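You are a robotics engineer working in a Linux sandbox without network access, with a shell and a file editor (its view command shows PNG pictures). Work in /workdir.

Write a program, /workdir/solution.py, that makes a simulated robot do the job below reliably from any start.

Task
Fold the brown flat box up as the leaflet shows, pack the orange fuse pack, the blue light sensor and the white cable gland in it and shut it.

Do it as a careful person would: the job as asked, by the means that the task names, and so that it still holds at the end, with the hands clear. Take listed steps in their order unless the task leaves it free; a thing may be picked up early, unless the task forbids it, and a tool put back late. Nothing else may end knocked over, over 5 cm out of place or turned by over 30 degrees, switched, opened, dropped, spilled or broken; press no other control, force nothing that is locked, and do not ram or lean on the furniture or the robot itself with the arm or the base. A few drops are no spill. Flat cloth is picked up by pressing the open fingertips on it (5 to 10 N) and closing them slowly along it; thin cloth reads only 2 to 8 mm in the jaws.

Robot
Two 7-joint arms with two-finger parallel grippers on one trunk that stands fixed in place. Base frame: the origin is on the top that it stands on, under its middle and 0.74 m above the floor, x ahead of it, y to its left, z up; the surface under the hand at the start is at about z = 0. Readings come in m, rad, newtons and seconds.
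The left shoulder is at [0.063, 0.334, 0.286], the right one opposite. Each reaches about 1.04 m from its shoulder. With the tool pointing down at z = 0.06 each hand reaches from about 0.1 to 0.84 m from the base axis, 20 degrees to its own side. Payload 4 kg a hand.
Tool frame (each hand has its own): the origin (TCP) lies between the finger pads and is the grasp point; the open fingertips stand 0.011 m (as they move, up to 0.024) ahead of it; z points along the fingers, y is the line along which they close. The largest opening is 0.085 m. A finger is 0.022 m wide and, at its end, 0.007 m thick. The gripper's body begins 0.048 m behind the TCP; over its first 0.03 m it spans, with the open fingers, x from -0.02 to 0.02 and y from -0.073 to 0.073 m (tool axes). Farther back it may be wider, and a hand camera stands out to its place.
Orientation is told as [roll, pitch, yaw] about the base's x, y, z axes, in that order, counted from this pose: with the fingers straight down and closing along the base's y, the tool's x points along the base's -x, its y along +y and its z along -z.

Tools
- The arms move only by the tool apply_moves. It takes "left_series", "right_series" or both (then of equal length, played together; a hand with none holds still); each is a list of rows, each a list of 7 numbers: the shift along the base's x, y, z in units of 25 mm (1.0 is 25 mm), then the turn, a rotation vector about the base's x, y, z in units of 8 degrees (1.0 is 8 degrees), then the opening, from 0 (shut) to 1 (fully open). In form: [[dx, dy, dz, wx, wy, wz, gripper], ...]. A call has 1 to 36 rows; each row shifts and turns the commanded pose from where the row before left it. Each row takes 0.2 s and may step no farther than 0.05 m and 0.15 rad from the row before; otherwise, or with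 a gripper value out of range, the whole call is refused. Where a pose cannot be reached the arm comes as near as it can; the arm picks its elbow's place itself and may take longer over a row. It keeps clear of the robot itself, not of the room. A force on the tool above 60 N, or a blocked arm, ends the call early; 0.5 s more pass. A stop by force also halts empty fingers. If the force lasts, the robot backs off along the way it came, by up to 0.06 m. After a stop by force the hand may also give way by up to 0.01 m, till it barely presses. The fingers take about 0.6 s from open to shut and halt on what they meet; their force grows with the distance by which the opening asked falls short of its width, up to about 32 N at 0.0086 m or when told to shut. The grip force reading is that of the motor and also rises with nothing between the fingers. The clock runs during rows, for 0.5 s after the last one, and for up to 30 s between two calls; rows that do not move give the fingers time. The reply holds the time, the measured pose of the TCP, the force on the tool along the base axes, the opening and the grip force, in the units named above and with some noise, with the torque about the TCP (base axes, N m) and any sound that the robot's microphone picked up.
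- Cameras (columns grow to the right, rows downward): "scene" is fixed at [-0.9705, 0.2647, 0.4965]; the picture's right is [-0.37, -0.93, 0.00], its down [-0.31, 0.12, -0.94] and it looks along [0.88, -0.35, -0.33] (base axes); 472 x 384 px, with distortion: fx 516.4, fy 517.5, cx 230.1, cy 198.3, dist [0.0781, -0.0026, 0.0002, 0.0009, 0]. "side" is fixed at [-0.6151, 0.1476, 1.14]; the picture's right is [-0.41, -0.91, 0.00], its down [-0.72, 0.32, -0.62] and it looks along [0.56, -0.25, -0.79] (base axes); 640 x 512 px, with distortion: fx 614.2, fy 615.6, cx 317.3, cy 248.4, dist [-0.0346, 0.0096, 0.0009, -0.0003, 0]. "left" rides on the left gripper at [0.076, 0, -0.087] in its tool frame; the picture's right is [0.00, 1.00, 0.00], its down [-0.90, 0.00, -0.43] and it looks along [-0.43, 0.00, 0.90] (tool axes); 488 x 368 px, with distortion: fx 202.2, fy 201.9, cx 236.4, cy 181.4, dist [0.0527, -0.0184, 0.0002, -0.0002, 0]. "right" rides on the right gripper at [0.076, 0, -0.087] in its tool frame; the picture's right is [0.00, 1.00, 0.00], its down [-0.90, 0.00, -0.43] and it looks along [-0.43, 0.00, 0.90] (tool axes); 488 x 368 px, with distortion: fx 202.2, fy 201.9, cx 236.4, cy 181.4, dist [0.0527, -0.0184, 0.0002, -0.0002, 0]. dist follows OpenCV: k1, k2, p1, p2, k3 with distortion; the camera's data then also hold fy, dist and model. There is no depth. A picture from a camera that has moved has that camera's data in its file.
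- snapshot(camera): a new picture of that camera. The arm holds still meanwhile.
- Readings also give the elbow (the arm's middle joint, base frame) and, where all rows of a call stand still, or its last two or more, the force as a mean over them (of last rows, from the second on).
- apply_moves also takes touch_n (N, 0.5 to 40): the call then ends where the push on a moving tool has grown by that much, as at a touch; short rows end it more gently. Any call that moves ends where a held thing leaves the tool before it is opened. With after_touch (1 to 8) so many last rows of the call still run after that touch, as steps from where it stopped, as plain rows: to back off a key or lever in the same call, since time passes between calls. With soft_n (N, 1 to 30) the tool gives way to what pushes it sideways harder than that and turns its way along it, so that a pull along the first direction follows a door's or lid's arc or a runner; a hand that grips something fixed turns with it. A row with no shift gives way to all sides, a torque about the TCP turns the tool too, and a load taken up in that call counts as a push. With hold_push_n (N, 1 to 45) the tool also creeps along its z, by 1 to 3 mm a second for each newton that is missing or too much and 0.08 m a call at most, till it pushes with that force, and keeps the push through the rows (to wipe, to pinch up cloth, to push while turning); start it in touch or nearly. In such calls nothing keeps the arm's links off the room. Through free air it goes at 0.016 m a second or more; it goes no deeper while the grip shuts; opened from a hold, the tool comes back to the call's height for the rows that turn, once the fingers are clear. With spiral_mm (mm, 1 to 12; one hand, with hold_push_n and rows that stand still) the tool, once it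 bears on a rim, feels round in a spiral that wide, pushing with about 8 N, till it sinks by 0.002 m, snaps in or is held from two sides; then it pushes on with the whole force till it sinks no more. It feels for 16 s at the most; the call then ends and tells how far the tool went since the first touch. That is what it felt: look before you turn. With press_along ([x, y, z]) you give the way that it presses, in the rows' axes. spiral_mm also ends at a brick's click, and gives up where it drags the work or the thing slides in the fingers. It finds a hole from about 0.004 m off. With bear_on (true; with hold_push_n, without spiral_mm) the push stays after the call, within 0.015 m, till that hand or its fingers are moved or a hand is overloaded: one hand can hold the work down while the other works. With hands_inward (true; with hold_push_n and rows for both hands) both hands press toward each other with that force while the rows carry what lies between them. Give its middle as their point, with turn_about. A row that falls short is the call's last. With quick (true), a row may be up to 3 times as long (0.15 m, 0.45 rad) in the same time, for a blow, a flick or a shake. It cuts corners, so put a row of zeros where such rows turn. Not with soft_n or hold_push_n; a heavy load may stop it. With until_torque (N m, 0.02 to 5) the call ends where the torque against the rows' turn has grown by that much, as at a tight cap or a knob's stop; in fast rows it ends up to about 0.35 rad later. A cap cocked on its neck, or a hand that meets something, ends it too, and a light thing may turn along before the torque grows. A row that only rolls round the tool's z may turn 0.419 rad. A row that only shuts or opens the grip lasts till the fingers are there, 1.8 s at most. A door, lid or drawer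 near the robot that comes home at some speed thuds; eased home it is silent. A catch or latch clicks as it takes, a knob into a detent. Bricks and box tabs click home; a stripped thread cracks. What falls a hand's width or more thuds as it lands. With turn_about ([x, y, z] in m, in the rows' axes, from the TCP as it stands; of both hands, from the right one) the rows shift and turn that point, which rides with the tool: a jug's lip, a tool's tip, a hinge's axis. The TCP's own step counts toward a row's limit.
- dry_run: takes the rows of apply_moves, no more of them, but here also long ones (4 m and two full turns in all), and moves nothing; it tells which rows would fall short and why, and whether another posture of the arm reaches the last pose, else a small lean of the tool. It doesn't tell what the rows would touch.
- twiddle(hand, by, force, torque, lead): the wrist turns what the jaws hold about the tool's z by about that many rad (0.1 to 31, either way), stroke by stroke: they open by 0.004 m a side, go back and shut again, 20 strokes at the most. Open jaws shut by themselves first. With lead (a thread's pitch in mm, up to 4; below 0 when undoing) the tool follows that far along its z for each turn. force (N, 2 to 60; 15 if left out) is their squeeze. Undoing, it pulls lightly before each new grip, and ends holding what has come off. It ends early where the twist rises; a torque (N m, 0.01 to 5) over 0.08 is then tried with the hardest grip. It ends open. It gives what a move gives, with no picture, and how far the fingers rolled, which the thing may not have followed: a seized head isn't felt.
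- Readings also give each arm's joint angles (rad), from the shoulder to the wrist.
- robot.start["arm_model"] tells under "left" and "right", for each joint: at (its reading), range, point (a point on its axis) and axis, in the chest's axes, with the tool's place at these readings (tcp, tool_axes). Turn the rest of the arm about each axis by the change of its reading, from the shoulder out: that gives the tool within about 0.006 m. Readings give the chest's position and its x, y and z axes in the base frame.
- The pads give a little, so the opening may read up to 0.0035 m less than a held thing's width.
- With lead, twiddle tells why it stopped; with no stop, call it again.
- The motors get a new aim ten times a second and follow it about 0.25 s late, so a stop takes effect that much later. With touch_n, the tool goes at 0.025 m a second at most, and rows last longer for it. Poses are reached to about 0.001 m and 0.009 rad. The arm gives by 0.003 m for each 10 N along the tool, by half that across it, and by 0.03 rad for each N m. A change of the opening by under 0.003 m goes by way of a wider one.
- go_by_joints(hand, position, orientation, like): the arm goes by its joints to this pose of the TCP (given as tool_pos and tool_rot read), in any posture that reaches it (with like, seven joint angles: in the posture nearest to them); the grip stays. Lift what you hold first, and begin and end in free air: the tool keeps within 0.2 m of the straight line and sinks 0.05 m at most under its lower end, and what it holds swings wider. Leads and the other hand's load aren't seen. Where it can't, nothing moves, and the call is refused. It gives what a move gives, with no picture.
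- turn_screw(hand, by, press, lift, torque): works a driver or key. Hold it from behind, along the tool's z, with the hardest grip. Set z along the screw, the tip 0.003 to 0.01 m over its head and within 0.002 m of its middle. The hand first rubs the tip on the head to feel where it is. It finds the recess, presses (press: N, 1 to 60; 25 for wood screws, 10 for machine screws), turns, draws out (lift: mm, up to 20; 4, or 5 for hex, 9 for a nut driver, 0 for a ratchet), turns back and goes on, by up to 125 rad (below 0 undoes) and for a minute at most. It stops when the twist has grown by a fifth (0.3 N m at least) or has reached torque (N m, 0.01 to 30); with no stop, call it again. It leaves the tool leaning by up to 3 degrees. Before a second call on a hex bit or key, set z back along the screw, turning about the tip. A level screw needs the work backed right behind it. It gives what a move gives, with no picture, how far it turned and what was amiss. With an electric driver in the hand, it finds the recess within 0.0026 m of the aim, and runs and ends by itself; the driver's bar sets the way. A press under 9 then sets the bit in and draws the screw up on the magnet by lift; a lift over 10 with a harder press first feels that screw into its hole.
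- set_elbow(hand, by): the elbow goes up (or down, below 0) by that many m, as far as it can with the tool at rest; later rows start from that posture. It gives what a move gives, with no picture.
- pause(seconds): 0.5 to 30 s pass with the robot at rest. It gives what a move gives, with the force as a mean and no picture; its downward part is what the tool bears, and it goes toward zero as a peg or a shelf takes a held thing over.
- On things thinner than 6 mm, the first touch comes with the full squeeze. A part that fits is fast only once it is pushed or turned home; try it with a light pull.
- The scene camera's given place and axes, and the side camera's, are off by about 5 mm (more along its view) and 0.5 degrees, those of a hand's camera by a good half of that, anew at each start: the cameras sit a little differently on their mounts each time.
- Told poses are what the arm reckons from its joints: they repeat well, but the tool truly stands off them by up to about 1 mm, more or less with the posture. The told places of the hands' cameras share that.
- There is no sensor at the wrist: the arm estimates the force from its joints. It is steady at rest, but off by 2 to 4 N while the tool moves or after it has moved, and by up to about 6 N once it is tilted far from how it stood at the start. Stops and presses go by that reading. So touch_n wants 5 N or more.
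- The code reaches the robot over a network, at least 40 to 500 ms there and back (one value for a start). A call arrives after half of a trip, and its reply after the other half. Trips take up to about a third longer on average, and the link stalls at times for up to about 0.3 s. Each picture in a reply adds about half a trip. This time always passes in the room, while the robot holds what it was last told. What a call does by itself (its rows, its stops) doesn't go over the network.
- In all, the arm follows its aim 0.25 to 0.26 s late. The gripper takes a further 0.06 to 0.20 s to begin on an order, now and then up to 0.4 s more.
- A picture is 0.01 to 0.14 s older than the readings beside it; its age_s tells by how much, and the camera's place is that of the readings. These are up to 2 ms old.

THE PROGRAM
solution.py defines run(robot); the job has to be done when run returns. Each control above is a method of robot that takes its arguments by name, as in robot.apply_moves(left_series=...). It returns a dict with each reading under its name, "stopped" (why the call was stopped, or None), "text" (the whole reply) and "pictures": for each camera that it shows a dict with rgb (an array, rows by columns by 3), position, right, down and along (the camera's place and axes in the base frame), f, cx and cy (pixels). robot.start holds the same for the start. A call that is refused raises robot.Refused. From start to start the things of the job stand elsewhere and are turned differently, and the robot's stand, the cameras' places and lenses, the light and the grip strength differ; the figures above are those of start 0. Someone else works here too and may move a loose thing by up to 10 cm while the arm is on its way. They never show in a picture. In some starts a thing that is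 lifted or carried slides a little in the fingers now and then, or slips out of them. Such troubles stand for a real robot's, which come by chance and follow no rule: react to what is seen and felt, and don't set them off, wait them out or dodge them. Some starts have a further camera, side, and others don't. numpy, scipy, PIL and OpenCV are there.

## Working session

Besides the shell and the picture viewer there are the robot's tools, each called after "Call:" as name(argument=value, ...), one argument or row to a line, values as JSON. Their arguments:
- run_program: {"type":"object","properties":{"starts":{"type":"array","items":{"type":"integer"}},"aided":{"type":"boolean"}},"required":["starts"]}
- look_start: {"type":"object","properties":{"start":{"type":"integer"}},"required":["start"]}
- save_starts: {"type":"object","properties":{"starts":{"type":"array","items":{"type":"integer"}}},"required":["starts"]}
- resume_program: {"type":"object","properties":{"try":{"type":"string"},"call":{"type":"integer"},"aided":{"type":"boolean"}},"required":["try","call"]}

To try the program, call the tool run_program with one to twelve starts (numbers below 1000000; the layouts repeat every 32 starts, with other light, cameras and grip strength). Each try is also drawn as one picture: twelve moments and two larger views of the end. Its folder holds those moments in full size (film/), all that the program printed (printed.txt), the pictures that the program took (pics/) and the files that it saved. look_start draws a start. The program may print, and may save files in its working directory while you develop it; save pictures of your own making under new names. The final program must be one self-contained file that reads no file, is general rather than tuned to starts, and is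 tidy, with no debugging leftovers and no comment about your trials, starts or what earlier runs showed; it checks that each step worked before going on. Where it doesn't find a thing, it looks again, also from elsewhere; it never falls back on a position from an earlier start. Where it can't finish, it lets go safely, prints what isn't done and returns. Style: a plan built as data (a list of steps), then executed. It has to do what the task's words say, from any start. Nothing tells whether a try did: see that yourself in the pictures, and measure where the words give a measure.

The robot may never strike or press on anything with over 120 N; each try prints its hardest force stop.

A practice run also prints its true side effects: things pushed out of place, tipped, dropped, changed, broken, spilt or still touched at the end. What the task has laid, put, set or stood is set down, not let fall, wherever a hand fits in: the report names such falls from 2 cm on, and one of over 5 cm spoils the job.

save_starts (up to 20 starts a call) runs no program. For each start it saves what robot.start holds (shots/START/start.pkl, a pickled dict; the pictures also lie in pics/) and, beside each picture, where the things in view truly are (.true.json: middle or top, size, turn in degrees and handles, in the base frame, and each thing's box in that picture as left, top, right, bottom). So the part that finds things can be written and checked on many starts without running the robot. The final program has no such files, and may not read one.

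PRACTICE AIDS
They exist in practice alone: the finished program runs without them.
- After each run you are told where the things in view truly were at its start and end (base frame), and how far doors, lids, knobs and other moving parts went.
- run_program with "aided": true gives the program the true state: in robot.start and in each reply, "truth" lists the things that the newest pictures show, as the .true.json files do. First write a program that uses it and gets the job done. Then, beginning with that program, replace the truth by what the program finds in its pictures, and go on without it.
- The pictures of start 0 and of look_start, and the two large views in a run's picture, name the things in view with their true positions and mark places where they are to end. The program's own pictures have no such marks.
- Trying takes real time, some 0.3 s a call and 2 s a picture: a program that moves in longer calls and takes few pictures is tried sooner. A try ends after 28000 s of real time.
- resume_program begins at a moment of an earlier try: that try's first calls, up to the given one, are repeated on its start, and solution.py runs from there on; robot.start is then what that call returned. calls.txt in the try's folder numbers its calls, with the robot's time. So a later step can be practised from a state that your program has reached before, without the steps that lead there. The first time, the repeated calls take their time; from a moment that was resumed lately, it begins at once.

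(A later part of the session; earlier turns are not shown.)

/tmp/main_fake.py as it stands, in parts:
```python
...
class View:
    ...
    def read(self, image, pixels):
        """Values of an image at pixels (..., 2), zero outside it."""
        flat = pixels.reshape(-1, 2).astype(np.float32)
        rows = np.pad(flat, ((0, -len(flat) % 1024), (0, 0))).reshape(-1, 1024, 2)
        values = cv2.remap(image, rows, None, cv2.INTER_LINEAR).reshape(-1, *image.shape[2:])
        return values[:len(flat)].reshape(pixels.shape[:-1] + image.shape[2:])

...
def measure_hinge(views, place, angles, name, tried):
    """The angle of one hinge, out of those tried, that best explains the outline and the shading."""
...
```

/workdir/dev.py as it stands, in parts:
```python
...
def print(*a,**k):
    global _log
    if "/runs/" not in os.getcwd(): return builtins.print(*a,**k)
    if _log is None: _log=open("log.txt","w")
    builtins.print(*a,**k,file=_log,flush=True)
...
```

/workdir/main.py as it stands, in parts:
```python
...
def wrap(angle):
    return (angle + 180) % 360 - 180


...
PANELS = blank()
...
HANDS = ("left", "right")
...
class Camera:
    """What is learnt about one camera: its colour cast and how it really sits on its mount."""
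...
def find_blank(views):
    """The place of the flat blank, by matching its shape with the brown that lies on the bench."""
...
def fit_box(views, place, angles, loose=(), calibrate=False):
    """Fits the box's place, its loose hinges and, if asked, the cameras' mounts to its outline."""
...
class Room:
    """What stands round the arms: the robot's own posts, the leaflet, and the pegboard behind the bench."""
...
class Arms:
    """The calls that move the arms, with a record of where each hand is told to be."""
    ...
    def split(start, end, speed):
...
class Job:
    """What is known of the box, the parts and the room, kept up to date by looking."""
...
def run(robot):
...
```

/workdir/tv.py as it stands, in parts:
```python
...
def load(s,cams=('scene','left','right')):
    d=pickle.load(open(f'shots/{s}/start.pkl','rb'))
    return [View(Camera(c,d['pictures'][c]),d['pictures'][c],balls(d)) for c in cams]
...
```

```bash
cd /workdir; awk '/^== 0/,/^== 1 /' runs/049_start23/log.txt | grep -v "go_by\|snaps" | cut -c1-240 | head -24; echo; awk '/^== 7/,/^== 8 /' runs/049_start4/log.txt | grep -v "go_by\|snaps" | cut -c1-250 | sed 's/the commanded pose is now the measured one//' | head -50
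```

```text
== 0 fold the sides up call 12 t31 wall 53
  bring ease 0.81 box [498. -45.  59.] [('r', 24, 0.66, 'z', [-0.26, -0.43, -0.87], 'x', [0.4, 0.7, -0.5])]
   #15 t47 apply  r[-170.1 -105.9  118.8] w60 F[ 1. -3.  0.]
   #17 t49 apply  r[-169.5 -105.2   68.8] w60 F[ 2. -2.  1.]
   #18 t51 apply  r[-170.4 -105.5   12.5] w60 F[ 0. -2.  2.]
   #19 t53 apply  r[-172.2 -105.6    9.1] w36 F[ 0. -2.  2.]
   #20 t59 apply  r[-245.8 -429.8   37.7] w36 F[ 1. -2.  0.]
   #21 t60 apply  r[-245.8 -430.2   22.9] w36 F[ 2. -2.  2.]
   #22 t62 apply  r[-246.3 -430.     9.2] w36 F[ 2. -2.  1.]
   #23 t64 apply  r[-245.2 -430.    11.3] w50 F[ 2. -2.  1.]
   #24 t65 apply  r[-245.2 -430.1   37.5] w50 F[ 2. -2.  0.]
   #25 t67 apply  r[-244.5 -429.7  116.9] w50 F[ 2. -0.  1.]
  bring ease 0.98 box [498. -45.  59.] [('r', 36, 0.48, 'z', [0.17, -0.19, -0.97], 'x', [-0.6, 0.7, -0.3])]
   #26 t68 apply  r[-245.6 -430.3  116.3] w45 F[ 2. -1.  2.]
   #29 t74 apply  r[  65.8 -230.8   65.6] w45 F[ 1.  0. -0.]
   #30 t77 apply  r[  65.9 -230.3    8.1] w45 F[ 2. -1. -1.]
   #31 t79 apply  r[  65.8 -230.9    6. ] w23 F[ 2. -0. -1.]
   #32 t83 apply  r[ 104.9 -457.1   34.4] w23 F[ 1. -1.  0.]
   #33 t85 apply  r[ 105.1 -457.3   20.2] w23 F[ 1. -2.  0.]
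   #34 t86 apply  r[ 104.4 -457.3    6.5] w23 F[ 2. -1.  0.]
   #35 t88 apply  r[ 104.6 -457.3    7.9] w35 F[ 1. -2.  0.]
   #36 t89 apply  r[ 104.7 -457.5   34.2] w35 F[ 2. -1.  1.]
   #37 t91 apply  r[ 105.1 -456.5  113.8] w35 F[ 2. -0. -1.]
  bring ease 1.00 box [498. -45.  59.] [('r', 100, 0.12, 'z', [-0.3, 0.17, -0.94], 'x', [0.8, -0.5, -0.3])]

== 7 fold the lid's wings call 292 t556 wall 1001
  bring ease 0.88 box [501. -76.  76.] [('r', 42, 0.47, 'z', [-0.07, -0.25, -0.97], 'x', [-0.2, -0.9, 0.3])]
   #294 t569 apply  r[  48.5 -230.6  116.4] w60 F[1. 0. 1.]
  bring ease 0.90 box [501. -76.  76.] [('r', 42, 0.45, 'z', [-0.09, -0.24, -0.97], 'x', [-0.3, -0.9, 0.3])]
   #298 t575 apply  r[ -32.3 -276.5   66.9] w60 F[-0.  1.  1.]
   #299 t577 apply  r[ -32.  -276.4   10.8] w60 F[-0.  1.  0.]
   #300 t579 apply  r[ -33.  -276.2    6.8] w37 F[-0.  1. -0.]
   #301 t584 apply  r[-337.8 -351.8   34.2] w0 F[1. 1. 0.]
   #302 t584 apply  r[-337.5 -351.8   34.6] w0 F[1. 1. 0.] !! stopped in row 1 (right hand): the held thing left the tool; 
>> fold the lid's wings: stopped in row 1 (right hand): the held thing left the tool; 
   #303 t588 apply  r[-337.4 -351.8  123.8] w0 F[-0.  1. -1.]
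  bring ease 1.00 box [501. -76.  76.] [('r', 42, 0.47, 'z', [-0.09, -0.24, -0.97], 'x', [-0.3, -0.9, 0.3])]
   #305 t599 apply  r[ -31.8 -276.4  116.3] w60 F[-0. -1. -2.]
  bring ease 1.00 box [501. -76.  76.] [('r', 42, 0.47, 'z', [-0.09, -0.24, -0.97], 'x', [-0.3, -0.9, 0.3])]
   #309 t606 apply  r[-316.6 -343.6   66.9] w60 F[ 1.  1. -0.]
   #310 t608 apply  r[-316.2 -342.7    9.8] w60 F[1. 1. 1.]
   #311 t610 apply  r[-317.2 -342.7    6.5] w36 F[ 2.  1. -0.]
   #312 t612 apply  r[-322. -329.   34.] w0 F[ 0.  0. -0.] !! stopped in row 8 (right hand): the held thing left the tool; 
>> fold the lid's wings: stopped in row 8 (right hand): the held thing left the tool; 
   #313 t615 apply  r[-322.1 -328.9  124.6] w0 F[-0.  0. -0.]
  bring ease 0.42 box [501. -76.  76.] [('r', 48, 0.68, 'z', [0.5, 0.06, -0.87], 'x', [-0.9, -0.1, -0.5])]
   #317 t631 apply  r[ -99.5 -205.3  117.2] w45 F[2. 2. 2.]
   #319 t633 apply  r[ -99.9 -204.8   66.9] w45 F[0. 2. 1.]
   #320 t635 apply  r[ -99.9 -204.6   10.4] w44 F[ 2.  2. -0.]
   #321 t636 apply  r[ -99.5 -205.8    8.8] w23 F[ 1.  2. -1.]
   #322 t644 apply  r[  85.1 -605.5   37.7] w23 F[0. 2. 0.]
   #323 t646 apply  r[  84.7 -605.6   22.6] w23 F[1. 2. 2.]
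   #324 t648 apply  r[  84.4 -606.     9. ] w23 F[1. 0. 0.]
   #325 t649 apply  r[  83.5 -605.5   10.3] w36 F[1. 1. 0.]
   #326 t650 apply  r[  84.  -605.1   37.1] w36 F[1. 1. 0.]
   #327 t652 apply  r[  83.3 -604.5  116.2] w36 F[-0.  1.  0.]
  bring ease 1.00 box [501. -76.  76.] [('r', 25, 0.04, 'z', [0.0, 0.01, -1.0], 'x', [-1.0, 0.0, 0.0])]
   #330 t660 apply  r[  0.1 -79.4 116.2] w36 F[ 0.  1. -1.]
  look err [ 0.1  0.4 -0.1]
   #332 t662 apply  r[  0.1 -79.4 116.2] w36 F[ 0.  1. -1.]
   #333 t664 apply  r[ -0.2 -78.1  23. ] w36 F[-0. -0.  1.]
   #334 t666 apply  r[ -0.2 -78.   21.8] w10 F[-1.  1.  0.]
   #335 t671 apply  r[ -0.  -78.7  21.9] w10 F[ 0.  1. -1.] X=540 Y=-437
   #336 t672 apply  r[ -0.1 -78.6  22.7] w30 F[ 0.  1. -1.]
   #337 t674 apply  r[  0.  -79.2 116.2] w30 F[ 0.  2. -0.]
  look err [-0.6  0.6  0. ]
  bring ease 1.00 box [691.  73.  76.] [('r', 6, 0.1, 'z', [0.0, 0.21, -0.98], 'x', [-1.0, 0.0, 0.0]), ('l', 1, 0.1, 'z', [0.0, -0.21, -0.98], 'x', [1.0, 0.0, 0.0])]
   #339 t676 apply  r[  0.2 -78.9 115.2] w0 F[1. 1. 0.]
  look err [0.3 0.6 1. ]
   #344 t686 apply  l[155.4 215.  116.6] w0 F[1. 1. 0.] r[-154.8  215.   116.4] w0 F[ 0. -1. -2.]
   #345 t688 apply  l[155.6 214.9   7.2] w0 F[ 1.  1. -0.] r[-155.   215.2    7.7] w0 F[-0.  1.  0.]
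   #346 t690 apply  l[144.5 215.9   0.2] w0 F[18.  4.  8.] r[-146.7  215.6    0.8] w0 F[-18.   1.   2.] X=542
   #347 t691 apply  l[145.1 216.2   0.2] w0 F[25.  5. 10.] r[-146.3  215.4    0.8] w0 F[-24.   1.   1.]
   #348 t694 apply  l[138.1 215.6  19.6] w0 F[7. 1. 1.] r[-113.5  218.8   23.2] w0 F[-5.  0.  2.] lid=-0 lw=78 rw=36 Y=-445 yaw=77 tilt=3
   #349 t697 pause 
```

```bash
cd /workdir; awk '/^== 10/,/^== 11/' runs/049_start4/log.txt | grep -v "go_by\|snaps" | cut -c1-250 | sed 's/the commanded pose is now the measured one//' | head -24; awk '/^== 13/,/^== end/' runs/049_start4/log.txt | grep -v "go_by\|snaps" | cut -c1-250 | sed 's/the commanded pose is now the measured one//' | head -26;  awk '/^== 13/,/^== end/' runs/049_start14/log.txt | grep -v "go_by\|snaps" | cut -c1-250 | sed 's/the commanded pose is now the measured one//' | tail -17
```

```text
== 10 pack the orange fuse pack call 400 t810 wall 1423
  bring ease 1.00 box [688.  84.  78.] [('r', 27, 0.4, 'z', [0.0, 0.0, -1.0], 'x', [0.9, -0.3, 0.0])]
   #402 t819 apply  r[-258.5   79.5  115. ] w62 F[0. 2. 0.]
   #404 t821 apply  r[-258.6   79.5   64.8] w62 F[ 1.  0. -0.]
   #405 t823 apply  r[-258.6   80.     7.3] w62 F[2. 3. 1.]
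   #406 t825 apply  r[-258.5   80.     3.2] w38 F[2. 2. 0.]
   #407 t829 apply  r[-107.4   23.    66.2] w0 F[ 2. -1.  0.] !! stopped in row 16 (right hand): the held thing left the tool; 
>> pack the orange fuse pack: stopped in row 16 (right hand): the held thing left the tool; 
   #408 t831 apply  r[-107.8   23.3  125.7] w0 F[ 0.  0. -0.]
  bring ease 1.00 box [688.  84.  78.] [('r', 27, 0.39, 'z', [0.0, 0.0, -1.0], 'x', [0.9, -0.3, 0.0])]
   #410 t838 apply  r[-258.    80.2  115. ] w62 F[2. 2. 1.]
  bring ease 1.00 box [688.  84.  78.] [('r', 18, 0.35, 'z', [0.0, 0.0, -1.0], 'x', [0.5, -0.8, 0.0])]
   #414 t844 apply  r[-160.1   41.1   64.5] w62 F[ 0. -0. -0.]
   #415 t847 apply  r[-160.2   41.6    7.7] w62 F[ 1.  1. -1.]
   #416 t848 apply  r[-160.2   41.6    3.2] w38 F[ 1.  1. -1.]
   #417 t852 apply  r[-41.4  -2.4  67.4] w38 F[ 3.  2. -0.]
  look err [ 1.4 -0.4  0.2]
   #419 t855 apply  r[-41.2  -2.   20.6] w38 F[ 1.  0. -1.]
   #420 t856 apply  r[-41.5  -1.9   6.4] w38 F[ 3.  1. -0.]
   #421 t857 apply  r[-41.6  -1.8   8.5] w52 F[ 2.  1. -1.]
   #422 t859 apply  r[-41.9  -2.   32.2] w52 F[ 1.  1. -1.]
   #423 t860 apply  r[-41.8  -1.6 112.8] w52 F[ 0.  0. -0.]
  look err [-0.6  0.2  0.1]
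  check True {}
== 13 shut the lid call 458 t915 wall 1579
  bring ease 1.00 box [688.  84.  78.] [('r', 25, 0.03, 'z', [0.0, 0.01, -1.0], 'x', [-1.0, 0.0, 0.0])]
   #461 t926 apply  r[ -0.2 -79.2 116.6] w36 F[ 1. -0.  1.]
  look err [0.9 0.2 0.3]
   #463 t928 apply  r[ -0.2 -79.2 116.6] w36 F[ 1. -0.  2.]
   #464 t931 apply  r[ -0.9 -78.2  23.1] w36 F[1. 2. 1.]
   #465 t932 apply  r[ -0.8 -78.3  21.6] w10 F[1. 2. 1.] iw=98
   #466 t936 apply  r[ -1.  -77.6  21.7] w10 F[-0.  2. -1.] X=396 Y=-367 yaw=28
   #467 t938 apply  r[ -1.5 -77.4  22.5] w30 F[-1.  2. -1.] X=398
   #468 t940 apply  r[ -1.4 -78.3 116.3] w30 F[1. 2. 0.]
  look err [-0.2  0.2  0.4]
  bring ease 1.00 box [541.  22.  28.] [('l', 2, 0.15, 'z', [-0.21, -0.41, -0.89], 'x', [1.0, -0.1, -0.2]), ('r', 0, 0.03, 'z', [0.0, 0.5, -0.87], 'x', [0.0, -0.9, -0.5])]
   #472 t951 apply  r[  -0.2 -134.9  109.9] w85 F[-0.  2.  0.]
  look err [1.4 0.4 0.1]
   #475 t953 apply  l[ -0.1 289.9 217.4] w0 F[-1.  1.  0.] r[  -0.2 -134.9  109.9] w85 F[-0.  2.  0.]
   #476 t955 apply  r[   0.3 -108.9   32.5] w85 F[-1.  1. -0.]
   #477 t956 apply  r[  0.2 -93.2  33.1] w85 F[-0.  2. -1.]
   #478 t964 apply  l[  1.8  39.7 162.4] w0 F[-1.  2. -0.] lid=23 Y=-369
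   #479 t966 apply  l[  1.5 -16.9 111.1] w0 F[1. 1. 2.] bw=90 lid=60
   #480 t971 apply  l[ 0.9 58.1 64.5] w73 F[-1.  1.  1.] wt=82 lid=58 lbe=90 rbe=90
   #481 t974 apply  r[   1.  -132.2  102.7] w85 F[ 1.  3. -0.]
   #482 t975 apply  l[ 1.8 56.8 60.4] w73 F[-1.  0.  1.] lid=64
   #483 t978 apply  r[  0.4 -67.5  68. ] w85 F[ 0. -0.  2.] bw=87 lid=73 flap=112 Y=-367
   #484 t979 apply  l[ 2.4 51.6 58.4] w72 F[0. 5. 8.] bw=90 lid=71 flap=122
   #485 t981 apply  r[  1.8 -81.7  69.9] w85 F[-0.  1. -0.] !! stopped in row 4 (left hand): the held thing left the tool;  lid=74 flap=94
   #486 t982 apply  l[ 2.4 51.7 55.7] w72 F[-1.  2.  5.] r[   1.3 -107.9   73. ] w85 F[ 0.  2. -1.]
   #365 t745 apply  l[ -1.   38.  162.7] w0 F[1. 3. 0.] lid=24
   #366 t748 apply  l[ -0.1 -19.5 112. ] w0 F[0. 1. 1.] lid=61
   #367 t752 apply  l[-0.9 60.2 65.1] w73 F[1. 3. 5.] bw=90 lid=58 lbe=90 rbe=90
   #368 t754 apply  r[  -0.3 -131.9  103.4] w85 F[-0. -1.  3.]
   #369 t754 apply  l[-0.3 56.8 60.4] w73 F[-0.  2.  2.] lid=64 Y=-363
   #370 t757 apply  r[ -0.3 -67.6  68.5] w85 F[ 1. -5.  3.] bw=86 lid=74 flap=110 Y=-361
   #371 t759 apply  l[ 0.7 52.7 58.3] w72 F[-0.  5.  1.] !! stopped in row 2 (left hand): the held thing left the tool;  bw=88 flap=119
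   #372 t760 apply  l[ 0.7 50.7 57.9] w72 F[-0.  6.  9.] r[  0.  -65.4  66.7] w85 F[ 1. -4. -2.] bw=90 lid=72 flap=127
   #373 t761 apply  r[  0.3 -80.7  70.8] w85 F[ 2. -0.  2.] !! stopped in row 4 (left hand): the held thing left the tool;  lid=78 flap=96
   #374 t763 apply  l[ 0.  53.7 52.6] w72 F[2. 2. 4.] r[  -0.7 -107.1   72.4] w85 F[-0. -1.  3.] bw=87 lid=80 flap=93
   #375 t764 apply  l[ 0.8 52.3 43. ] w68 F[-0.  1.  2.] lid=95 flap=85 Y=-363
   #376 t768 pause 
   #377 t772 apply  l[  0.8  67.3 158. ] w77 F[0. 1. 0.]
   #378 t773 apply  r[   0.6 -147.2  127.7] w85 F[1. 1. 0.]
  look err [-0.2 -0.3 -0.3]
  check True {'bw': (90, 87.7), 'lid': (92, 94.7), 'flap': (85, 85.0)}
== end 14 call 381 t773 wall 1419
```

```bash
cd /workdir; awk '/^== 13/,/^== end/' runs/049_start4/log.txt | grep -v "go_by\|snaps" | cut -c1-250 | sed 's/the commanded pose is now the measured one//' | tail -28; awk '/^== 13/,/^== end/' runs/049_start23/log.txt | grep -v "go_by\|snaps" | cut -c1-250 | sed 's/the commanded pose is now the measured one//' | tail -15;  awk '/^== 7/,/^== 8 /' runs/049_start4/log.txt | grep -v "go_by\|snaps" | cut -c1-250 | tail -14
```

```text
   #487 t984 apply  l[ 2.1 51.2 61.2] w72 F[ 0.  6. 21.] Y=-372
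   #488 t988 pause  (lF[ 1.  5. 21.])
   #489 t991 apply  l[  2.9  69.7 157.3] w77 F[-1.  2. -1.] bw=67 lid=54 flap=68 rbe=88
   #490 t992 apply  r[   2.3 -143.2  129. ] w85 F[0. 3. 0.]
  look err [0.9 0.7 0.8]
  check True {'bw': (90, 67.2), 'lid': (92, 54.1), 'flap': (85, 67.9)}
>> shut the lid: not yet as it should be
  bring ease 1.00 box [544.  18.  28.] [('l', 2, 0.14, 'z', [-0.21, -0.41, -0.89], 'x', [1.0, -0.1, -0.2]), ('r', 0, 0.01, 'z', [0.0, 0.5, -0.87], 'x', [0.0, -0.9, -0.5])]
   #494 t996 apply  l[  0.2  66.  148.2] w0 F[-1.  0.  0.] bw=63 lid=52
  look err [-0.1  2.3  0.3]
   #499 t1002 apply  l[  0.3 290.3 217.3] w0 F[-0.  1. -1.] r[   0.3 -134.2  109.3] w85 F[ 2.  2. -0.]
   #500 t1005 apply  r[   0.4 -110.    33.1] w85 F[-0.  2. -2.] bw=50 lbe=88 rbe=86
   #501 t1006 apply  r[  0.4 -93.8  32.5] w85 F[-1.  1. -1.]
   #502 t1014 apply  l[  1.   37.3 161.9] w0 F[ 1.  2. -0.] lid=55
   #503 t1016 apply  l[  1.  -18.6 111.7] w0 F[ 1.  1. -0.] lid=67 rw=97
   #504 t1021 apply  l[ 1.4 58.2 66.4] w75 F[-1.  2.  3.] bw=88 lid=61 rbe=90
   #505 t1023 apply  r[   0.  -132.6  102.7] w85 F[-1.  3. -1.]
   #506 t1024 apply  l[ 1.2 56.1 61.8] w75 F[-0.  1.  3.] bw=90 lid=66 lbe=90
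   #507 t1027 apply  r[  0.3 -66.6  68. ] w85 F[ 0. -1.  1.] bw=88 lid=72 flap=116
   #508 t1028 apply  l[ 1.3 53.8 60. ] w75 F[-2.  6.  9.] bw=90 flap=123
   #509 t1030 apply  (lF[-1.  2.  8.]) r[  -0.  -106.3   72.5] w85 F[ 0.  2. -2.] lid=74 flap=97 Y=-374
   #510 t1031 apply  l[ 0.4 56.3 45.9] w70 F[-1.  2.  5.] lid=91 flap=89 X=400 Y=-376
   #511 t1035 pause 
   #512 t1038 apply  l[  0.8  66.  158. ] w76 F[ 1. -0. -1.] bw=88 X=398 Y=-373
   #513 t1040 apply  r[   3.  -148.1  127.8] w85 F[ 0.  3. -0.]
  look err [1.4 1.5 0.4]
  check True {'bw': (90, 87.5), 'lid': (92, 91.9), 'flap': (85, 87.7)}
== end 14 call 516 t1040 wall 1795
   #389 t856 apply  l[ -0.2 -19.8 108.3] w0 F[-1.  0.  2.] bw=90 lid=61
   #390 t861 apply  l[-0.1 56.7 62.5] w73 F[-2.  2.  1.] lid=58 lbe=90 rbe=90
   #391 t863 apply  r[  -0.4 -133.4  102.9] w85 F[ 1. -1. -0.]
   #392 t864 apply  l[-0.7 55.9 57.7] w73 F[-1.  0.  2.] lid=65 Y=-371
   #393 t867 apply  r[  0.  -68.6  68.8] w85 F[ 1. -5.  1.] bw=86 lid=74 flap=108 Y=-369
   #394 t868 apply  l[-0.2 54.1 57.4] w72 F[-2.  1.  4.] !! stopped in row 2 (left hand): the held thing left the tool;  lid=76 flap=116 Y=-373
   #395 t870 apply  l[-1.  53.5 56.1] w72 F[-2.  3. 10.] r[  0.4 -64.2  66. ] w85 F[ 1. -4. -4.] flap=123
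   #396 t872 apply  r[   1.  -105.7   72.7] w85 F[-0. -0. -1.] lid=82 flap=92
   #397 t874 apply  l[ 0.5 51.4 40.6] w68 F[2. 2. 7.] bw=88 lid=94 flap=85 Y=-370
   #398 t877 pause 
   #399 t881 apply  l[  0.6  66.3 154.1] w77 F[-1. -1.  0.]
   #400 t882 apply  r[  -0.7 -147.3  127.2] w85 F[-0. -0.  0.]
  look err [ 2.5 -1.1 -0.4]
  check True {'bw': (90, 88.0), 'lid': (92, 94.5), 'flap': (85, 85.2)}
== end 14 call 403 t882 wall 1553
   #348 t694 apply  l[138.1 215.6  19.6] w0 F[7. 1. 1.] r[-113.5  218.8   23.2] w0 F[-5.  0.  2.] lid=-0 lw=78 rw=36 Y=-445 yaw=77 tilt=3
   #349 t697 pause 
   #350 t700 apply  l[143.5 213.5   2.4] w0 F[ 1.  0. -1.] r[-136.7  213.6    3.2] w0 F[ 0.  2. -0.] lw=42 rw=16 X=538 Y=-440 tilt=0
   #351 t705 apply  r[-70.5 218.6  12.1] w0 F[-3.  1.  4.] bw=3 lw=165 rw=30 X=544 Y=-432 tilt=3
   #352 t710 pause  lw=167
   #353 t713 apply  r[-111.4  221.8   32.2] w0 F[ 2.  1. -1.] lw=98 rw=16 Y=-436 tilt=0
   #354 t715 apply  r[-104.9  219.5    3.2] w0 F[-6.  1. -1.] Y=-432
   #355 t719 apply  l[ 68.2 213.4  11.9] w0 F[ 2. -1.  2.] rw=168 Y=-429 tilt=3
   #356 t725 pause  Y=-427
   #357 t727 apply  l[113.5 212.   32.6] w0 F[0. 0. 0.] rw=100
   #358 t730 apply  l[124.7 212.  116.7] w0 F[ 1.  0. -0.] r[-131.3  220.7  117.1] w0 F[1. 1. 0.] tilt=0
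  look err [-4.1  2.   0.8]
  check True {'lw': (96, 97.9), 'rw': (96, 99.5)}
== 8 fold the lid's flap call 361 t730 wall 1274
```

```bash
cd /workdir; cat > ev.py <<'EOF'
"""offline replay of recorded views"""
import sys,pickle,glob,numpy as np,cv2
from PIL import Image
import main; from main import *
np.set_printoptions(precision=1,suppress=True,linewidth=220)
ROOMS=pickle.load(open('/workdir/rooms.pkl','rb'))
def pl(t): return np.array([1000*t['centre'][0],1000*t['centre'][1],t['yaw']])
def df(a,b): e=a-b; e[2]=wrap(e[2]); return e
class Rec:
    def __init__(s,run):
        s.dir=run if run.startswith('/') else '/workdir/runs/'+run
        s.R=pickle.load(open(s.dir+'/views.pkl','rb')); s.layout=int(s.dir.split('start')[-1].split('_')[0])%32
        s.job=j=Job.__new__(Job); j.arms=Arms.__new__(Arms); j.room=Room(); j.parts={}; j.packed=set(); j.angles={}; j.place=None
        j.cameras={r['name']:Camera(r['name'],s.pic(r)) for r in s.R if r['call']==0}; j.fixed=[n for n in j.cameras if n not in HANDS]
        j.room.leaflet,j.room.bench=ROOMS[s.layout]['leaflet'],ROOMS[s.layout]['bench']
    def path(s,r): return f"{s.dir}/pics/{r['call']:03d}_{r['name']}.png"
    def pic(s,r): return {**r['picture'],'rgb':np.array(Image.open(s.path(r)).convert('RGB'))}
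    def view(s,r):
        s.job.arms.readings=r['readings']; s.job.arms.carrying=r['carrying']
        v=Job.view(s.job,r['name'],s.pic(r)); v.rec=r; return v
    def calibrate(s):
        vs=[s.view(r) for r in s.R if r['step']=='survey' and r['call']>0]
        f=fit_box(vs,find_blank(vs),{},calibrate=True); return f
    def groups(s):
        out=[]
        for r in s.R:
            if r['call']==0: continue
            if out and r['call']==out[-1][-1]['call']+1 and r['step']==out[-1][-1]['step']: out[-1].append(r)
            else: out.append([r])
        return out
def tangles(r): return {n:r['truth'][n]['now'] for n in PANELS if n in r['truth'] and 'now' in r['truth'][n]}
def mosaic(ims,cols,name='/workdir/pics/s.png',sc=1):
    ims=[cv2.resize(i,(int(488*sc),int(368*sc))) if sc else i for i in ims]
    while len(ims)%cols: ims.append(np.zeros_like(ims[0]))
    Image.fromarray(np.vstack([np.hstack(ims[i:i+cols]) for i in range(0,len(ims),cols)]).clip(0,255).astype(np.uint8)).save(name)
EOF
python3 - <<'EOF'
from ev import *
c=Rec('049_start14')
for g in c.groups(): print([(r['call'],r['name'][0]) for r in g],g[0]['step'][:22],g[0]['why'])
print(c.R[-1]['truth']['blue light sensor'])
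EOF
ls runs/049_start14/pics | head -12
```

```text
[(4, 'l')] survey view_from_above<survey<survey<go
[(6, 'l')] survey view_from_above<survey<survey<go
[(8, 'r')] survey view_from_above<survey<survey<go
[(10, 'r'), (11, 's'), (12, 's')] survey view_from_above<survey<survey<go
[(16, 'r'), (17, 'l')] fold the sides up look<look<begin<fold_pair
[(33, 'l'), (34, 'r'), (35, 's')] fold the sides up look<look<check<check
[(40, 'r')] turn the left back ear look<look<begin<carry_box
[(47, 'r')] turn the left back ear look<look<carry_box<settle
[(52, 'l'), (53, 'r')] turn the left back ear look<look<begin<fold_ear
[(65, 'l'), (66, 'r'), (67, 's')] turn the left back ear look<look<check<check
[(70, 'r'), (71, 'l')] turn the right back ea look<look<begin<fold_ear
[(83, 'l'), (84, 'r'), (85, 's')] turn the right back ea look<look<check<check
[(88, 'l'), (89, 'r')] turn the left front ea look<look<begin<fold_ear
[(102, 'l'), (103, 'r'), (104, 's')] turn the left front ea look<look<check<check
[(108, 'l'), (109, 'r')] turn the right front e look<look<begin<fold_ear
[(123, 'l'), (124, 'r'), (125, 's')] turn the right front e look<look<check<check
[(129, 'l'), (130, 'r')] crease the front wall look<look<begin<curl_front
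[(150, 'l'), (151, 'r'), (152, 's')] crease the front wall look<look<check<check
[(156, 'l'), (157, 'r')] roll the inner wall in look<look<begin<lock_front
[(191, 'l'), (192, 'r'), (193, 's')] roll the inner wall in look<look<check<check
[(196, 'r')] fold the lid's wings shift_part<clear_away<begin<carry_box
[(209, 'r')] fold the lid's wings shift_part<clear_away<begin<carry_box
[(222, 'r')] fold the lid's wings look<look<begin<carry_box
[(229, 'r')] fold the lid's wings look<look<carry_box<settle
[(233, 'r'), (234, 'l')] fold the lid's wings look<look<begin<fold_pair
[(251, 'l'), (252, 'r'), (253, 's')] fold the lid's wings look<look<check<check
[(256, 'r'), (257, 'l')] fold the lid's flap look<look<begin<fold_flap
[(277, 'l'), (278, 'r'), (279, 's')] fold the lid's flap look<look<check<check
[(283, 'r')] fold the back wall up look<look<begin<fold_back_wall
[(292, 'l'), (293, 'r'), (294, 's')] fold the back wall up look<look<check<check
[(297, 'r')] pack the orange fuse p shift_part<pack<carry_out<go
[(302, 'r')] pack the orange fuse p look<look<shift_part<pack
[(308, 'l'), (309, 'r'), (310, 's')] pack the orange fuse p look<look<check<check
[(313, 'r')] pack the blue light se shift_part<pack<carry_out<go
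[(318, 'r')] pack the blue light se look<look<shift_part<pack
[(324, 'l'), (325, 'r'), (326, 's')] pack the blue light se look<look<check<check
[(330, 'r')] pack the white cable g shift_part<pack<carry_out<go
[(335, 'r')] pack the white cable g look<look<shift_part<pack
[(341, 'l'), (342, 'r'), (343, 's')] pack the white cable g look<look<check<check
[(348, 'r')] shut the lid look<look<begin<carry_box
[(355, 'r')] shut the lid look<look<carry_box<settle
[(360, 'l'), (361, 'r')] shut the lid look<look<begin<shut_lid
[(379, 'l'), (380, 'r'), (381, 's')] shut the lid look<look<check<check
{'name': 'blue light sensor', 'centre': [0.461, -0.345, 0.012], 'size': [0.062, 0.037, 0.018], 'yaw': -150.0, 'tilt': 0, 'foot_top_z': [0.003, 0.021]}
000_left.json
000_left.png
000_right.json
000_right.png
000_scene.json
000_scene.png
000_side.json
000_side.png
005_left.json
005_left.png
008_left.json
008_left.png
```

```bash
cd /workdir; head -14 runs/049_start14/calls.txt | cut -c1-100; ls runs/049_start14/pics/*.png | wc -l; python3 - <<'EOF'
import re
s=open('ev.py').read()
s=s.replace('''    def path(s,r): return f"{s.dir}/pics/{r['call']:03d}_{r['name']}.png"''','''    def path(s,r):
        fs=sorted(glob.glob(f"{s.dir}/pics/*_{r['name']}.png"),key=lambda f:int(f.split('/')[-1].split('_')[0])); rs=[x['call'] for x in s.R if x['name']==r['name']]
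        return fs[len(fs)-len(rs)+rs.index(r['call'])]''')
open('ev.py','w').write(s)
EOF
python3 - <<'EOF'
from ev import *
c=Rec('049_start14'); print(len(c.R))
R={r['call']:r for r in c.R}
mosaic([c.pic(R[k])['rgb'] for k in (4,8,196,209,297,313,330,342,341)],3)
EOF
```

```text
1 2.7 s apply_moves
2 4.5 s go_by_joints
3 8.2 s go_by_joints
4 8.3 s snapshot
5 16.5 s go_by_joints
6 16.6 s snapshot
7 20.7 s go_by_joints
8 20.8 s snapshot
9 27.6 s go_by_joints
10 27.8 s snapshot
11 28.0 s snapshot
12 28.2 s snapshot
13 36.0 s go_by_joints
14 38.6 s go_by_joints
87
87
```

View /workdir/pics/s.png

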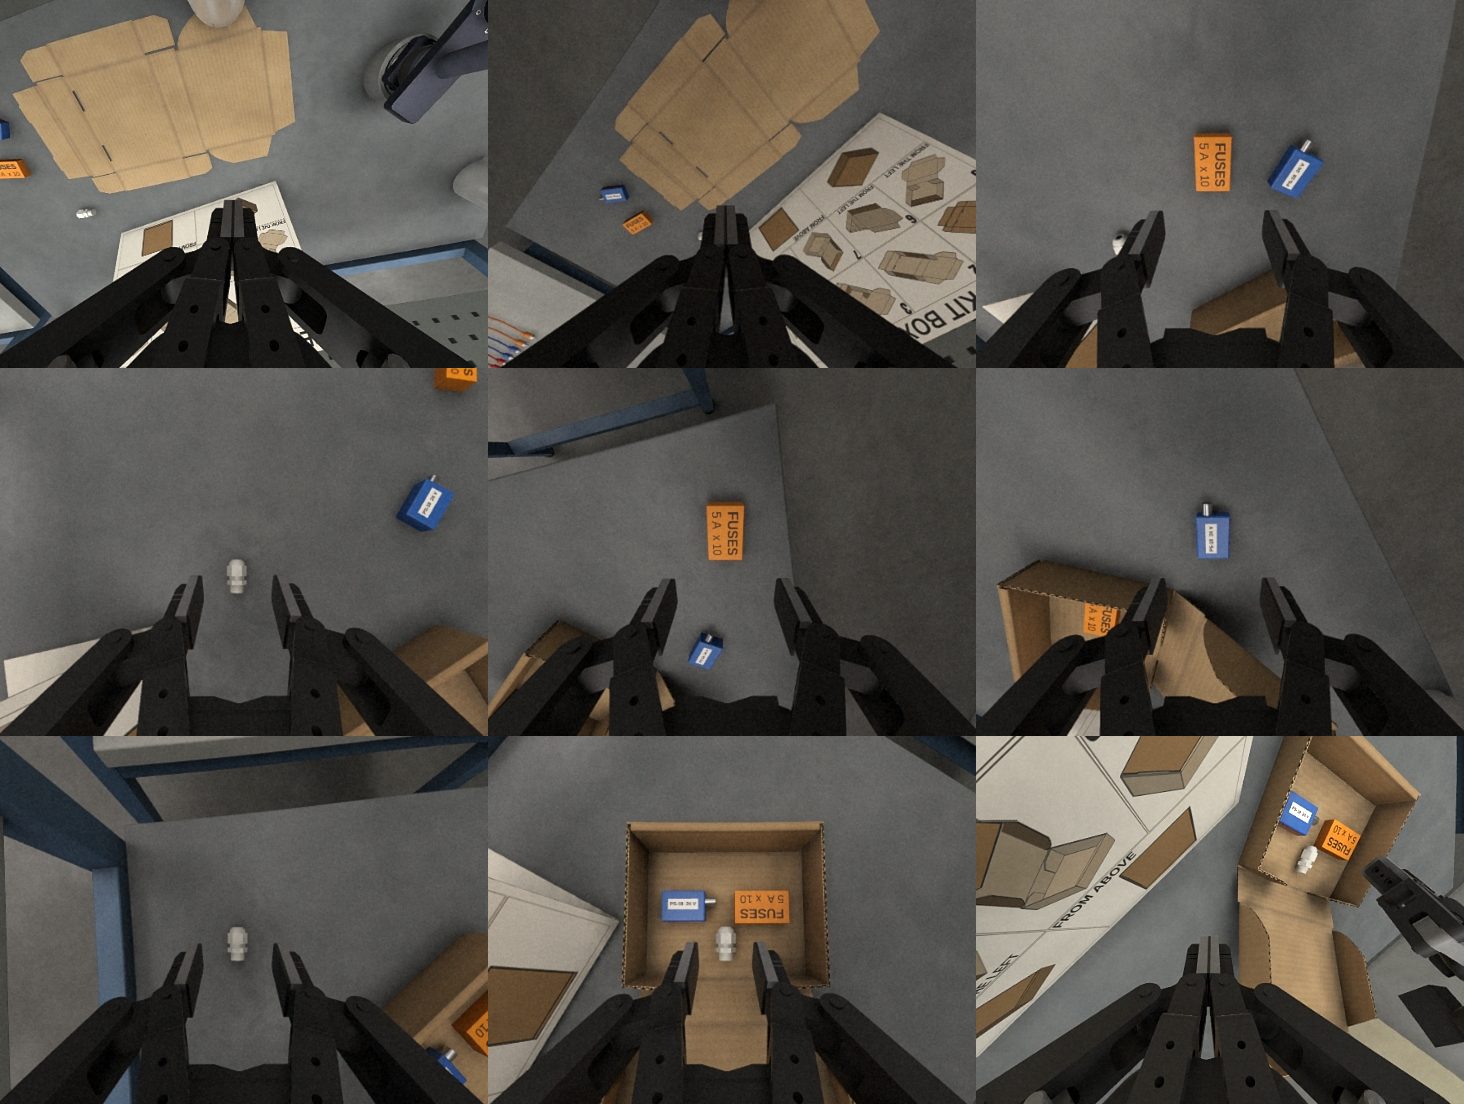

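```bash
cd /workdir; python3 - <<'EOF'
from ev import *
c=Rec('049_start14')
R={r['call']:r for r in c.R}
mosaic([c.pic(R[k])['rgb'] for k in (33,34,65,66,102,103,150,151,191,192,251,252,277,278,292,293,379,380,381,253)],4,sc=0.8)
EOF
```

```text
(no output)
```

View /workdir/pics/s.png

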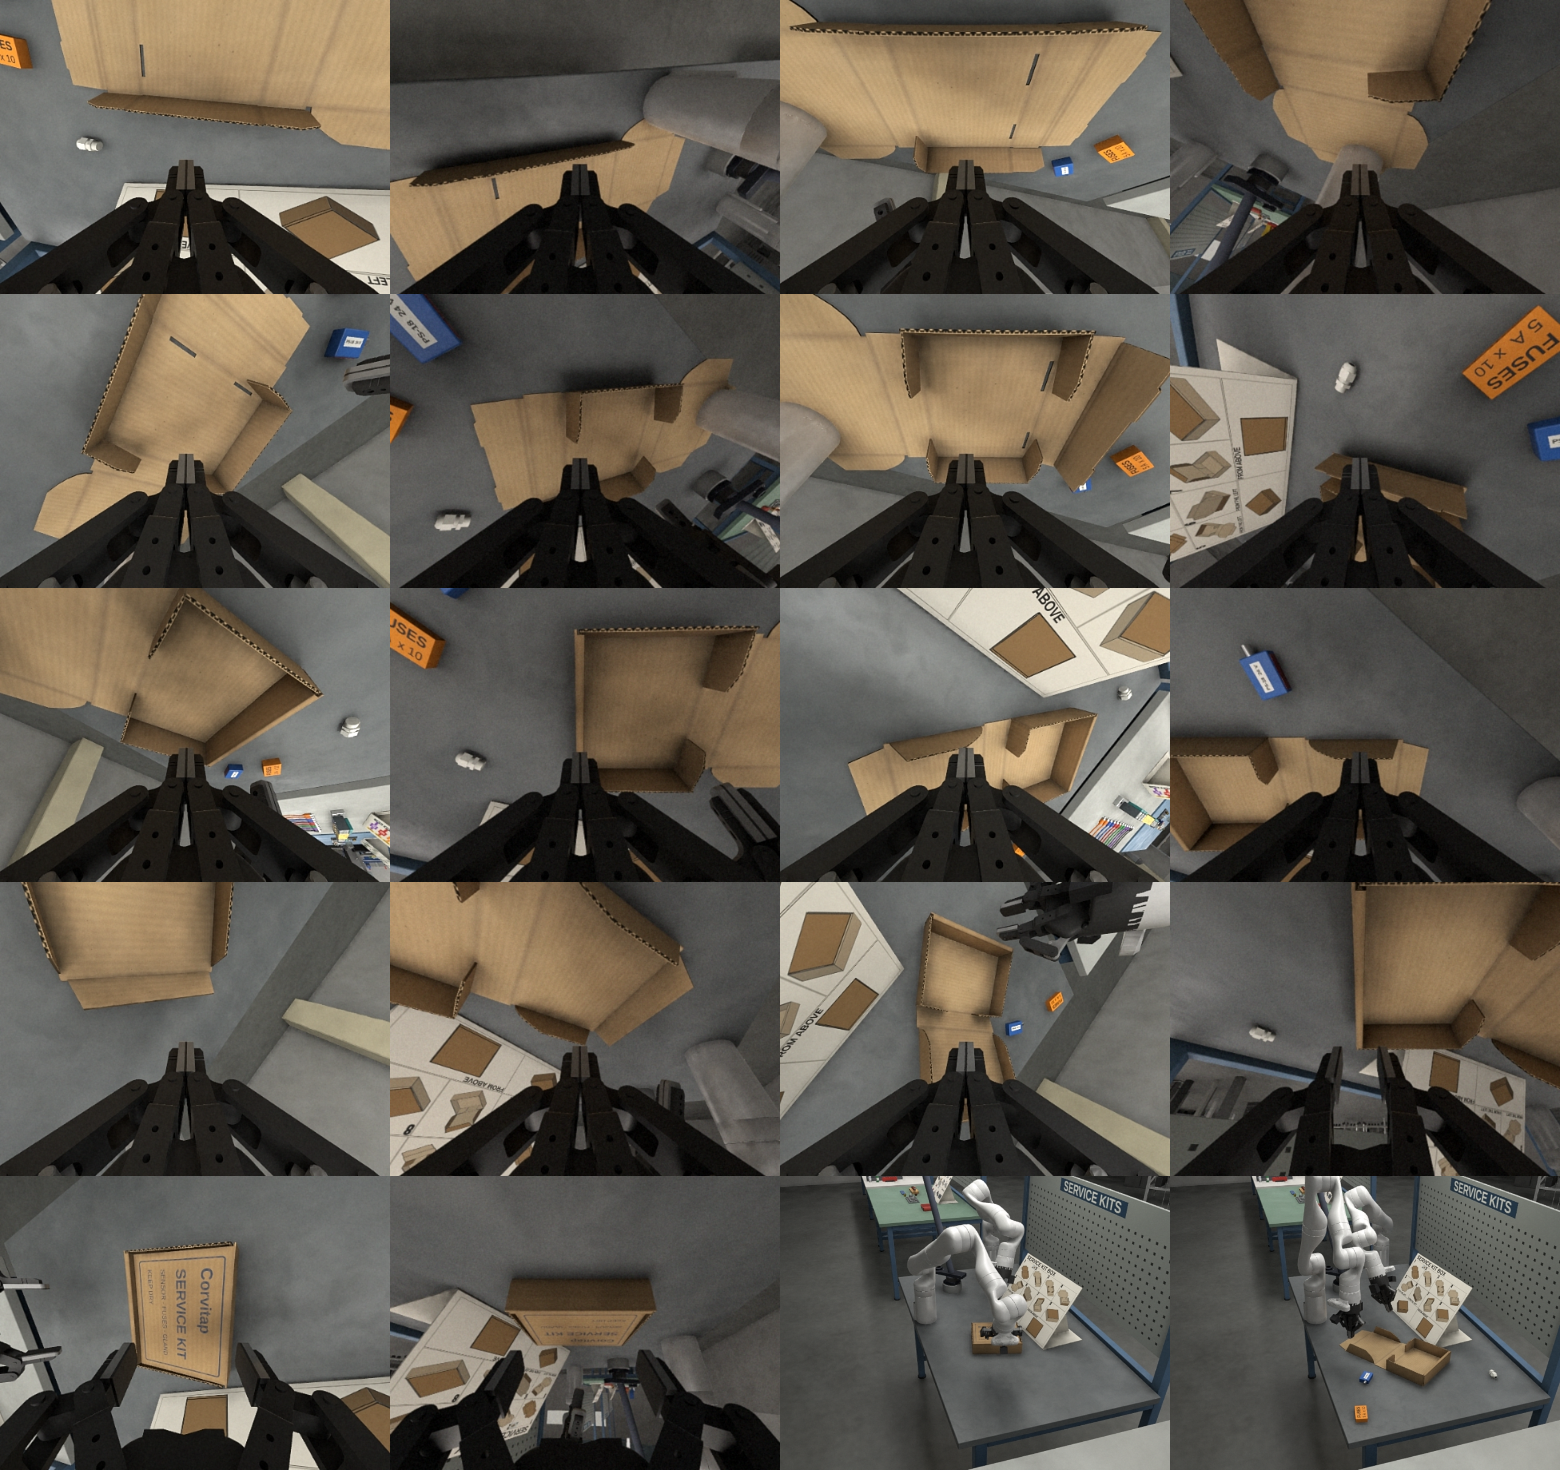

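```bash
cd /workdir; cat > eh.py <<'EOF'
from ev import *
import time
STEP={s.name:s for s in PLAN}
SHORT={n:''.join(w[0] for w in n.split()) if ' ' in n else n for n in PANELS}
for run in sys.argv[1:]:
    c=Rec(run); c.calibrate()
    for g in c.groups():
        r=g[-1]; st=STEP.get(r['step'])
        if not st or not st.folds or not ('check' in g[0]['why'] or ('begin' in g[0]['why'] and 'carry_box' not in g[0]['why'] and 'drag' not in g[0]['why'] and 'shift' not in g[0]['why'])): continue
        vs=[c.view(x) for x in g if x['name'] in HANDS]; T=tangles(r); t0=time.time()
        ang={**r['angles'],**{n:a[1] for n,a in st.folds.items()}}
        f=fit_box(vs,r['place'],r['angles'],list(r['angles'])); out=[]
        for n in st.folds:
            tried=np.arange(0,136,5.)
            a,cost=measure_hinge(vs,f.place,ang,n,tried); ang[n]=a
            far=cost[np.abs(tried-a)>15].min()-cost.min()
            out.append(f"{SHORT[n]} {a:.0f}/{T.get(n,-99):.0f} m{far:.0f}"+(' <<<' if abs(a-T.get(n,a))>8 else ''))
        print(run[4:],g[0]['call'],'chk' if 'check' in g[0]['why'] else 'beg',f'sh{f.share:.2f} d{f.doubt:.1f}',df(f.place,pl(r['truth']['box'])),' | '.join(out),f'{time.time()-t0:.1f}s')
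EOF
python3 eh.py 049_start14 049_start4
```

```text
start14 16 beg sh0.66 d0.4 [ 1.  -1.1 -0. ] ls 5/0 m2430 | rs 0/0 m525 0.1s
start14 33 chk sh0.86 d0.5 [ 0.7 -1.   0.3] ls 80/79 m4188 | rs 80/78 m3438 0.1s
start14 52 beg sh0.82 d0.5 [ 3.  -0.3  0. ] lbe 0/-1 m119 0.1s
start14 65 chk sh0.83 d0.5 [ 3.3 -0.6  0.1] lbe 80/86 m1223 0.1s
start14 70 beg sh0.89 d0.4 [ 1.4 -0.4  0.4] rbe 0/-1 m625 0.1s
start14 83 chk sh0.84 d0.4 [ 0.1 -1.3  0.1] rbe 85/84 m660 0.1s
start14 88 beg sh0.74 d0.6 [ 0.7 -0.9  0.3] lfe 0/-1 m1485 0.1s
start14 102 chk sh0.79 d0.4 [0.6 0.7 0.6] lfe 85/85 m1174 0.1s
start14 108 beg sh0.87 d0.6 [0.8 0.  0.3] rfe 0/-1 m1155 0.1s
start14 123 chk sh0.87 d0.6 [0.7 1.2 0. ] rfe 85/86 m729 0.1s
start14 129 beg sh0.76 d0.6 [-0.3  0.3 -0. ] fw 45/0 m404 <<< | wt 65/-0 m3864 <<< 0.1s
start14 150 chk sh0.80 d0.8 [-0.3 -0.  -0.2] fw 20/21 m3371 | wt 60/60 m1461 0.1s
start14 156 beg sh0.91 d0.4 [ 1.3  0.9 -0.4] fw 25/21 m1826 | wt 0/60 m2367 <<< | iw 60/2 m2126 <<< 0.2s
start14 191 chk sh0.88 d0.7 [ 1.2  0.6 -0.3] fw 100/89 m1150 <<< | wt 90/90 m460 | iw 90/89 m617 0.2s
start14 233 beg sh0.83 d0.5 [ 0.7  0.1 -0.4] lw 0/0 m421 | rw 10/0 m664 <<< 0.1s
start14 251 chk sh0.85 d0.5 [ 1.9  0.  -0.1] lw 95/99 m405 | rw 100/98 m311 0.1s
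start14 256 beg sh0.92 d1.3 [1.3 1.7 0.4] flap 0/0 m1122 0.1s
start14 277 chk sh0.91 d1.1 [-0.5  1.1  0.3] flap 65/57 m1327 0.1s
start14 283 beg sh0.98 d2.0 [ 2.2 -3.7  0.3] bw 0/-0 m3825 0.1s
start14 292 chk sh0.93 d0.9 [2.4 0.2 0.4] bw 35/37 m2485 0.1s
start14 360 beg sh0.92 d0.8 [ 0.4 -0.5  0.3] bw 0/37 m2885 <<< | lid 40/-1 m2979 <<< | flap 75/57 m357 <<< 0.2s
start14 379 chk sh0.95 d0.9 [-0.3 -0.4 -0.3] bw 90/88 m4845 | lid 95/95 m2177 | flap 10/85 m51 <<< 0.2s
start4 17 beg sh0.83 d0.5 [ 1.2 -0.2 -0.4] ls 0/0 m1888 | rs 0/0 m506 0.1s
start4 34 chk sh0.83 d0.7 [ 1.6 -0.1 -0. ] ls 75/80 m3932 | rs 80/78 m4380 0.1s
start4 39 beg sh0.81 d0.7 [-0.1  0.7  0.2] lbe 5/-1 m133 0.1s
start4 53 chk sh0.88 d0.5 [-0.6 -0.7  0.2] lbe 85/88 m311 0.1s
start4 59 beg sh0.81 d0.4 [2.2 0.6 0.6] rbe 0/-0 m429 0.1s
start4 71 chk sh0.79 d0.3 [ 1.9 -0.4  0.3] rbe 80/85 m382 0.1s
start4 76 beg sh0.82 d0.5 [1.6 0.3 0.4] lfe 0/-1 m840 0.1s
start4 90 chk sh0.84 d0.4 [2.  0.5 0.4] lfe 85/84 m991 0.1s
start4 95 beg sh0.86 d0.4 [ 1.9 -0.7  0.1] rfe 5/-0 m77 0.1s
start4 108 chk sh0.83 d0.4 [ 2.1 -0.1  0.3] rfe 130/86 m37 <<< 0.1s
start4 113 beg sh0.82 d0.5 [1.3 1.1 0.2] fw 50/0 m688 <<< | wt 65/-0 m3948 <<< 0.1s
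start4 133 chk sh0.83 d0.6 [-0.6  1.1  0.1] fw 15/16 m2662 | wt 65/66 m1450 0.1s
start4 139 beg sh0.82 d0.4 [ 0.8 -0.9  0.2] fw 15/16 m2622 | wt 0/66 m3566 <<< | iw 75/2 m2916 <<< 0.2s
start4 179 beg sh0.45 d1.7 [-14.7   3.3   1.3] fw 20/47 m2386 <<< | wt 10/31 m51 <<< | iw 90/63 m1163 <<< 0.2s
start4 213 chk sh0.39 d1.1 [-2.2  0.8  1. ] fw 40/50 m1577 <<< | wt 30/44 m2035 <<< | iw 90/66 m3390 <<< 0.2s
start4 219 beg sh0.71 d0.6 [-0.7 -0.7  0.7] fw 50/50 m1914 | wt 20/44 m4116 <<< | iw 90/66 m4841 <<< 0.2s
start4 251 chk sh0.30 d2.0 [-0.9  1.9  0.6] fw 40/48 m1024 <<< | wt 25/44 m1883 <<< | iw 90/66 m4014 <<< 0.2s
start4 257 beg sh0.71 d0.7 [-0.1 -0.5  0.6] fw 45/48 m2083 | wt 25/44 m2846 <<< | iw 90/66 m4161 <<< 0.2s
start4 290 chk sh0.74 d1.2 [0.1 0.9 0.3] fw 90/89 m1575 | wt 80/86 m1413 | iw 90/94 m1112 0.2s
start4 342 beg sh0.75 d0.7 [0.3 0.6 1. ] lw 20/-0 m497 <<< | rw 0/0 m592 0.1s
start4 359 chk sh0.79 d0.7 [-4.1  2.   0.8] lw 105/98 m126 | rw 100/100 m309 0.1s
start4 364 beg sh0.64 d1.4 [-0.6  3.2  0.2] flap 15/0 m717 <<< 0.1s
start4 383 chk sh0.65 d1.3 [-0.8  1.5 -0.1] flap 65/64 m1686 0.1s
start4 389 beg sh0.91 d2.7 [ 2.5 -2.3  0.2] bw 0/4 m3415 0.1s
start4 398 chk sh0.98 d3.1 [ 0.4 -3.2  0.5] bw 35/36 m5053 0.1s
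start4 473 beg sh0.93 d0.7 [1.4 0.4 0.1] bw 0/36 m2919 <<< | lid 45/-1 m5883 <<< | flap 50/64 m270 <<< 0.2s
start4 491 chk sh0.43 d0.7 [ 2.3 -0.9  0.4] bw 55/67 m1261 <<< | lid 65/54 m6854 <<< | flap 60/68 m4240 0.2s
start4 497 beg sh0.92 d0.7 [-0.1  2.3  0.3] bw 45/63 m736 <<< | lid 55/44 m3847 <<< | flap 60/68 m1182 0.2s
start4 514 chk sh0.96 d0.6 [1.4 1.5 0.4] bw 90/88 m3185 | lid 90/92 m1318 | flap 60/88 m62 <<< 0.2s
```

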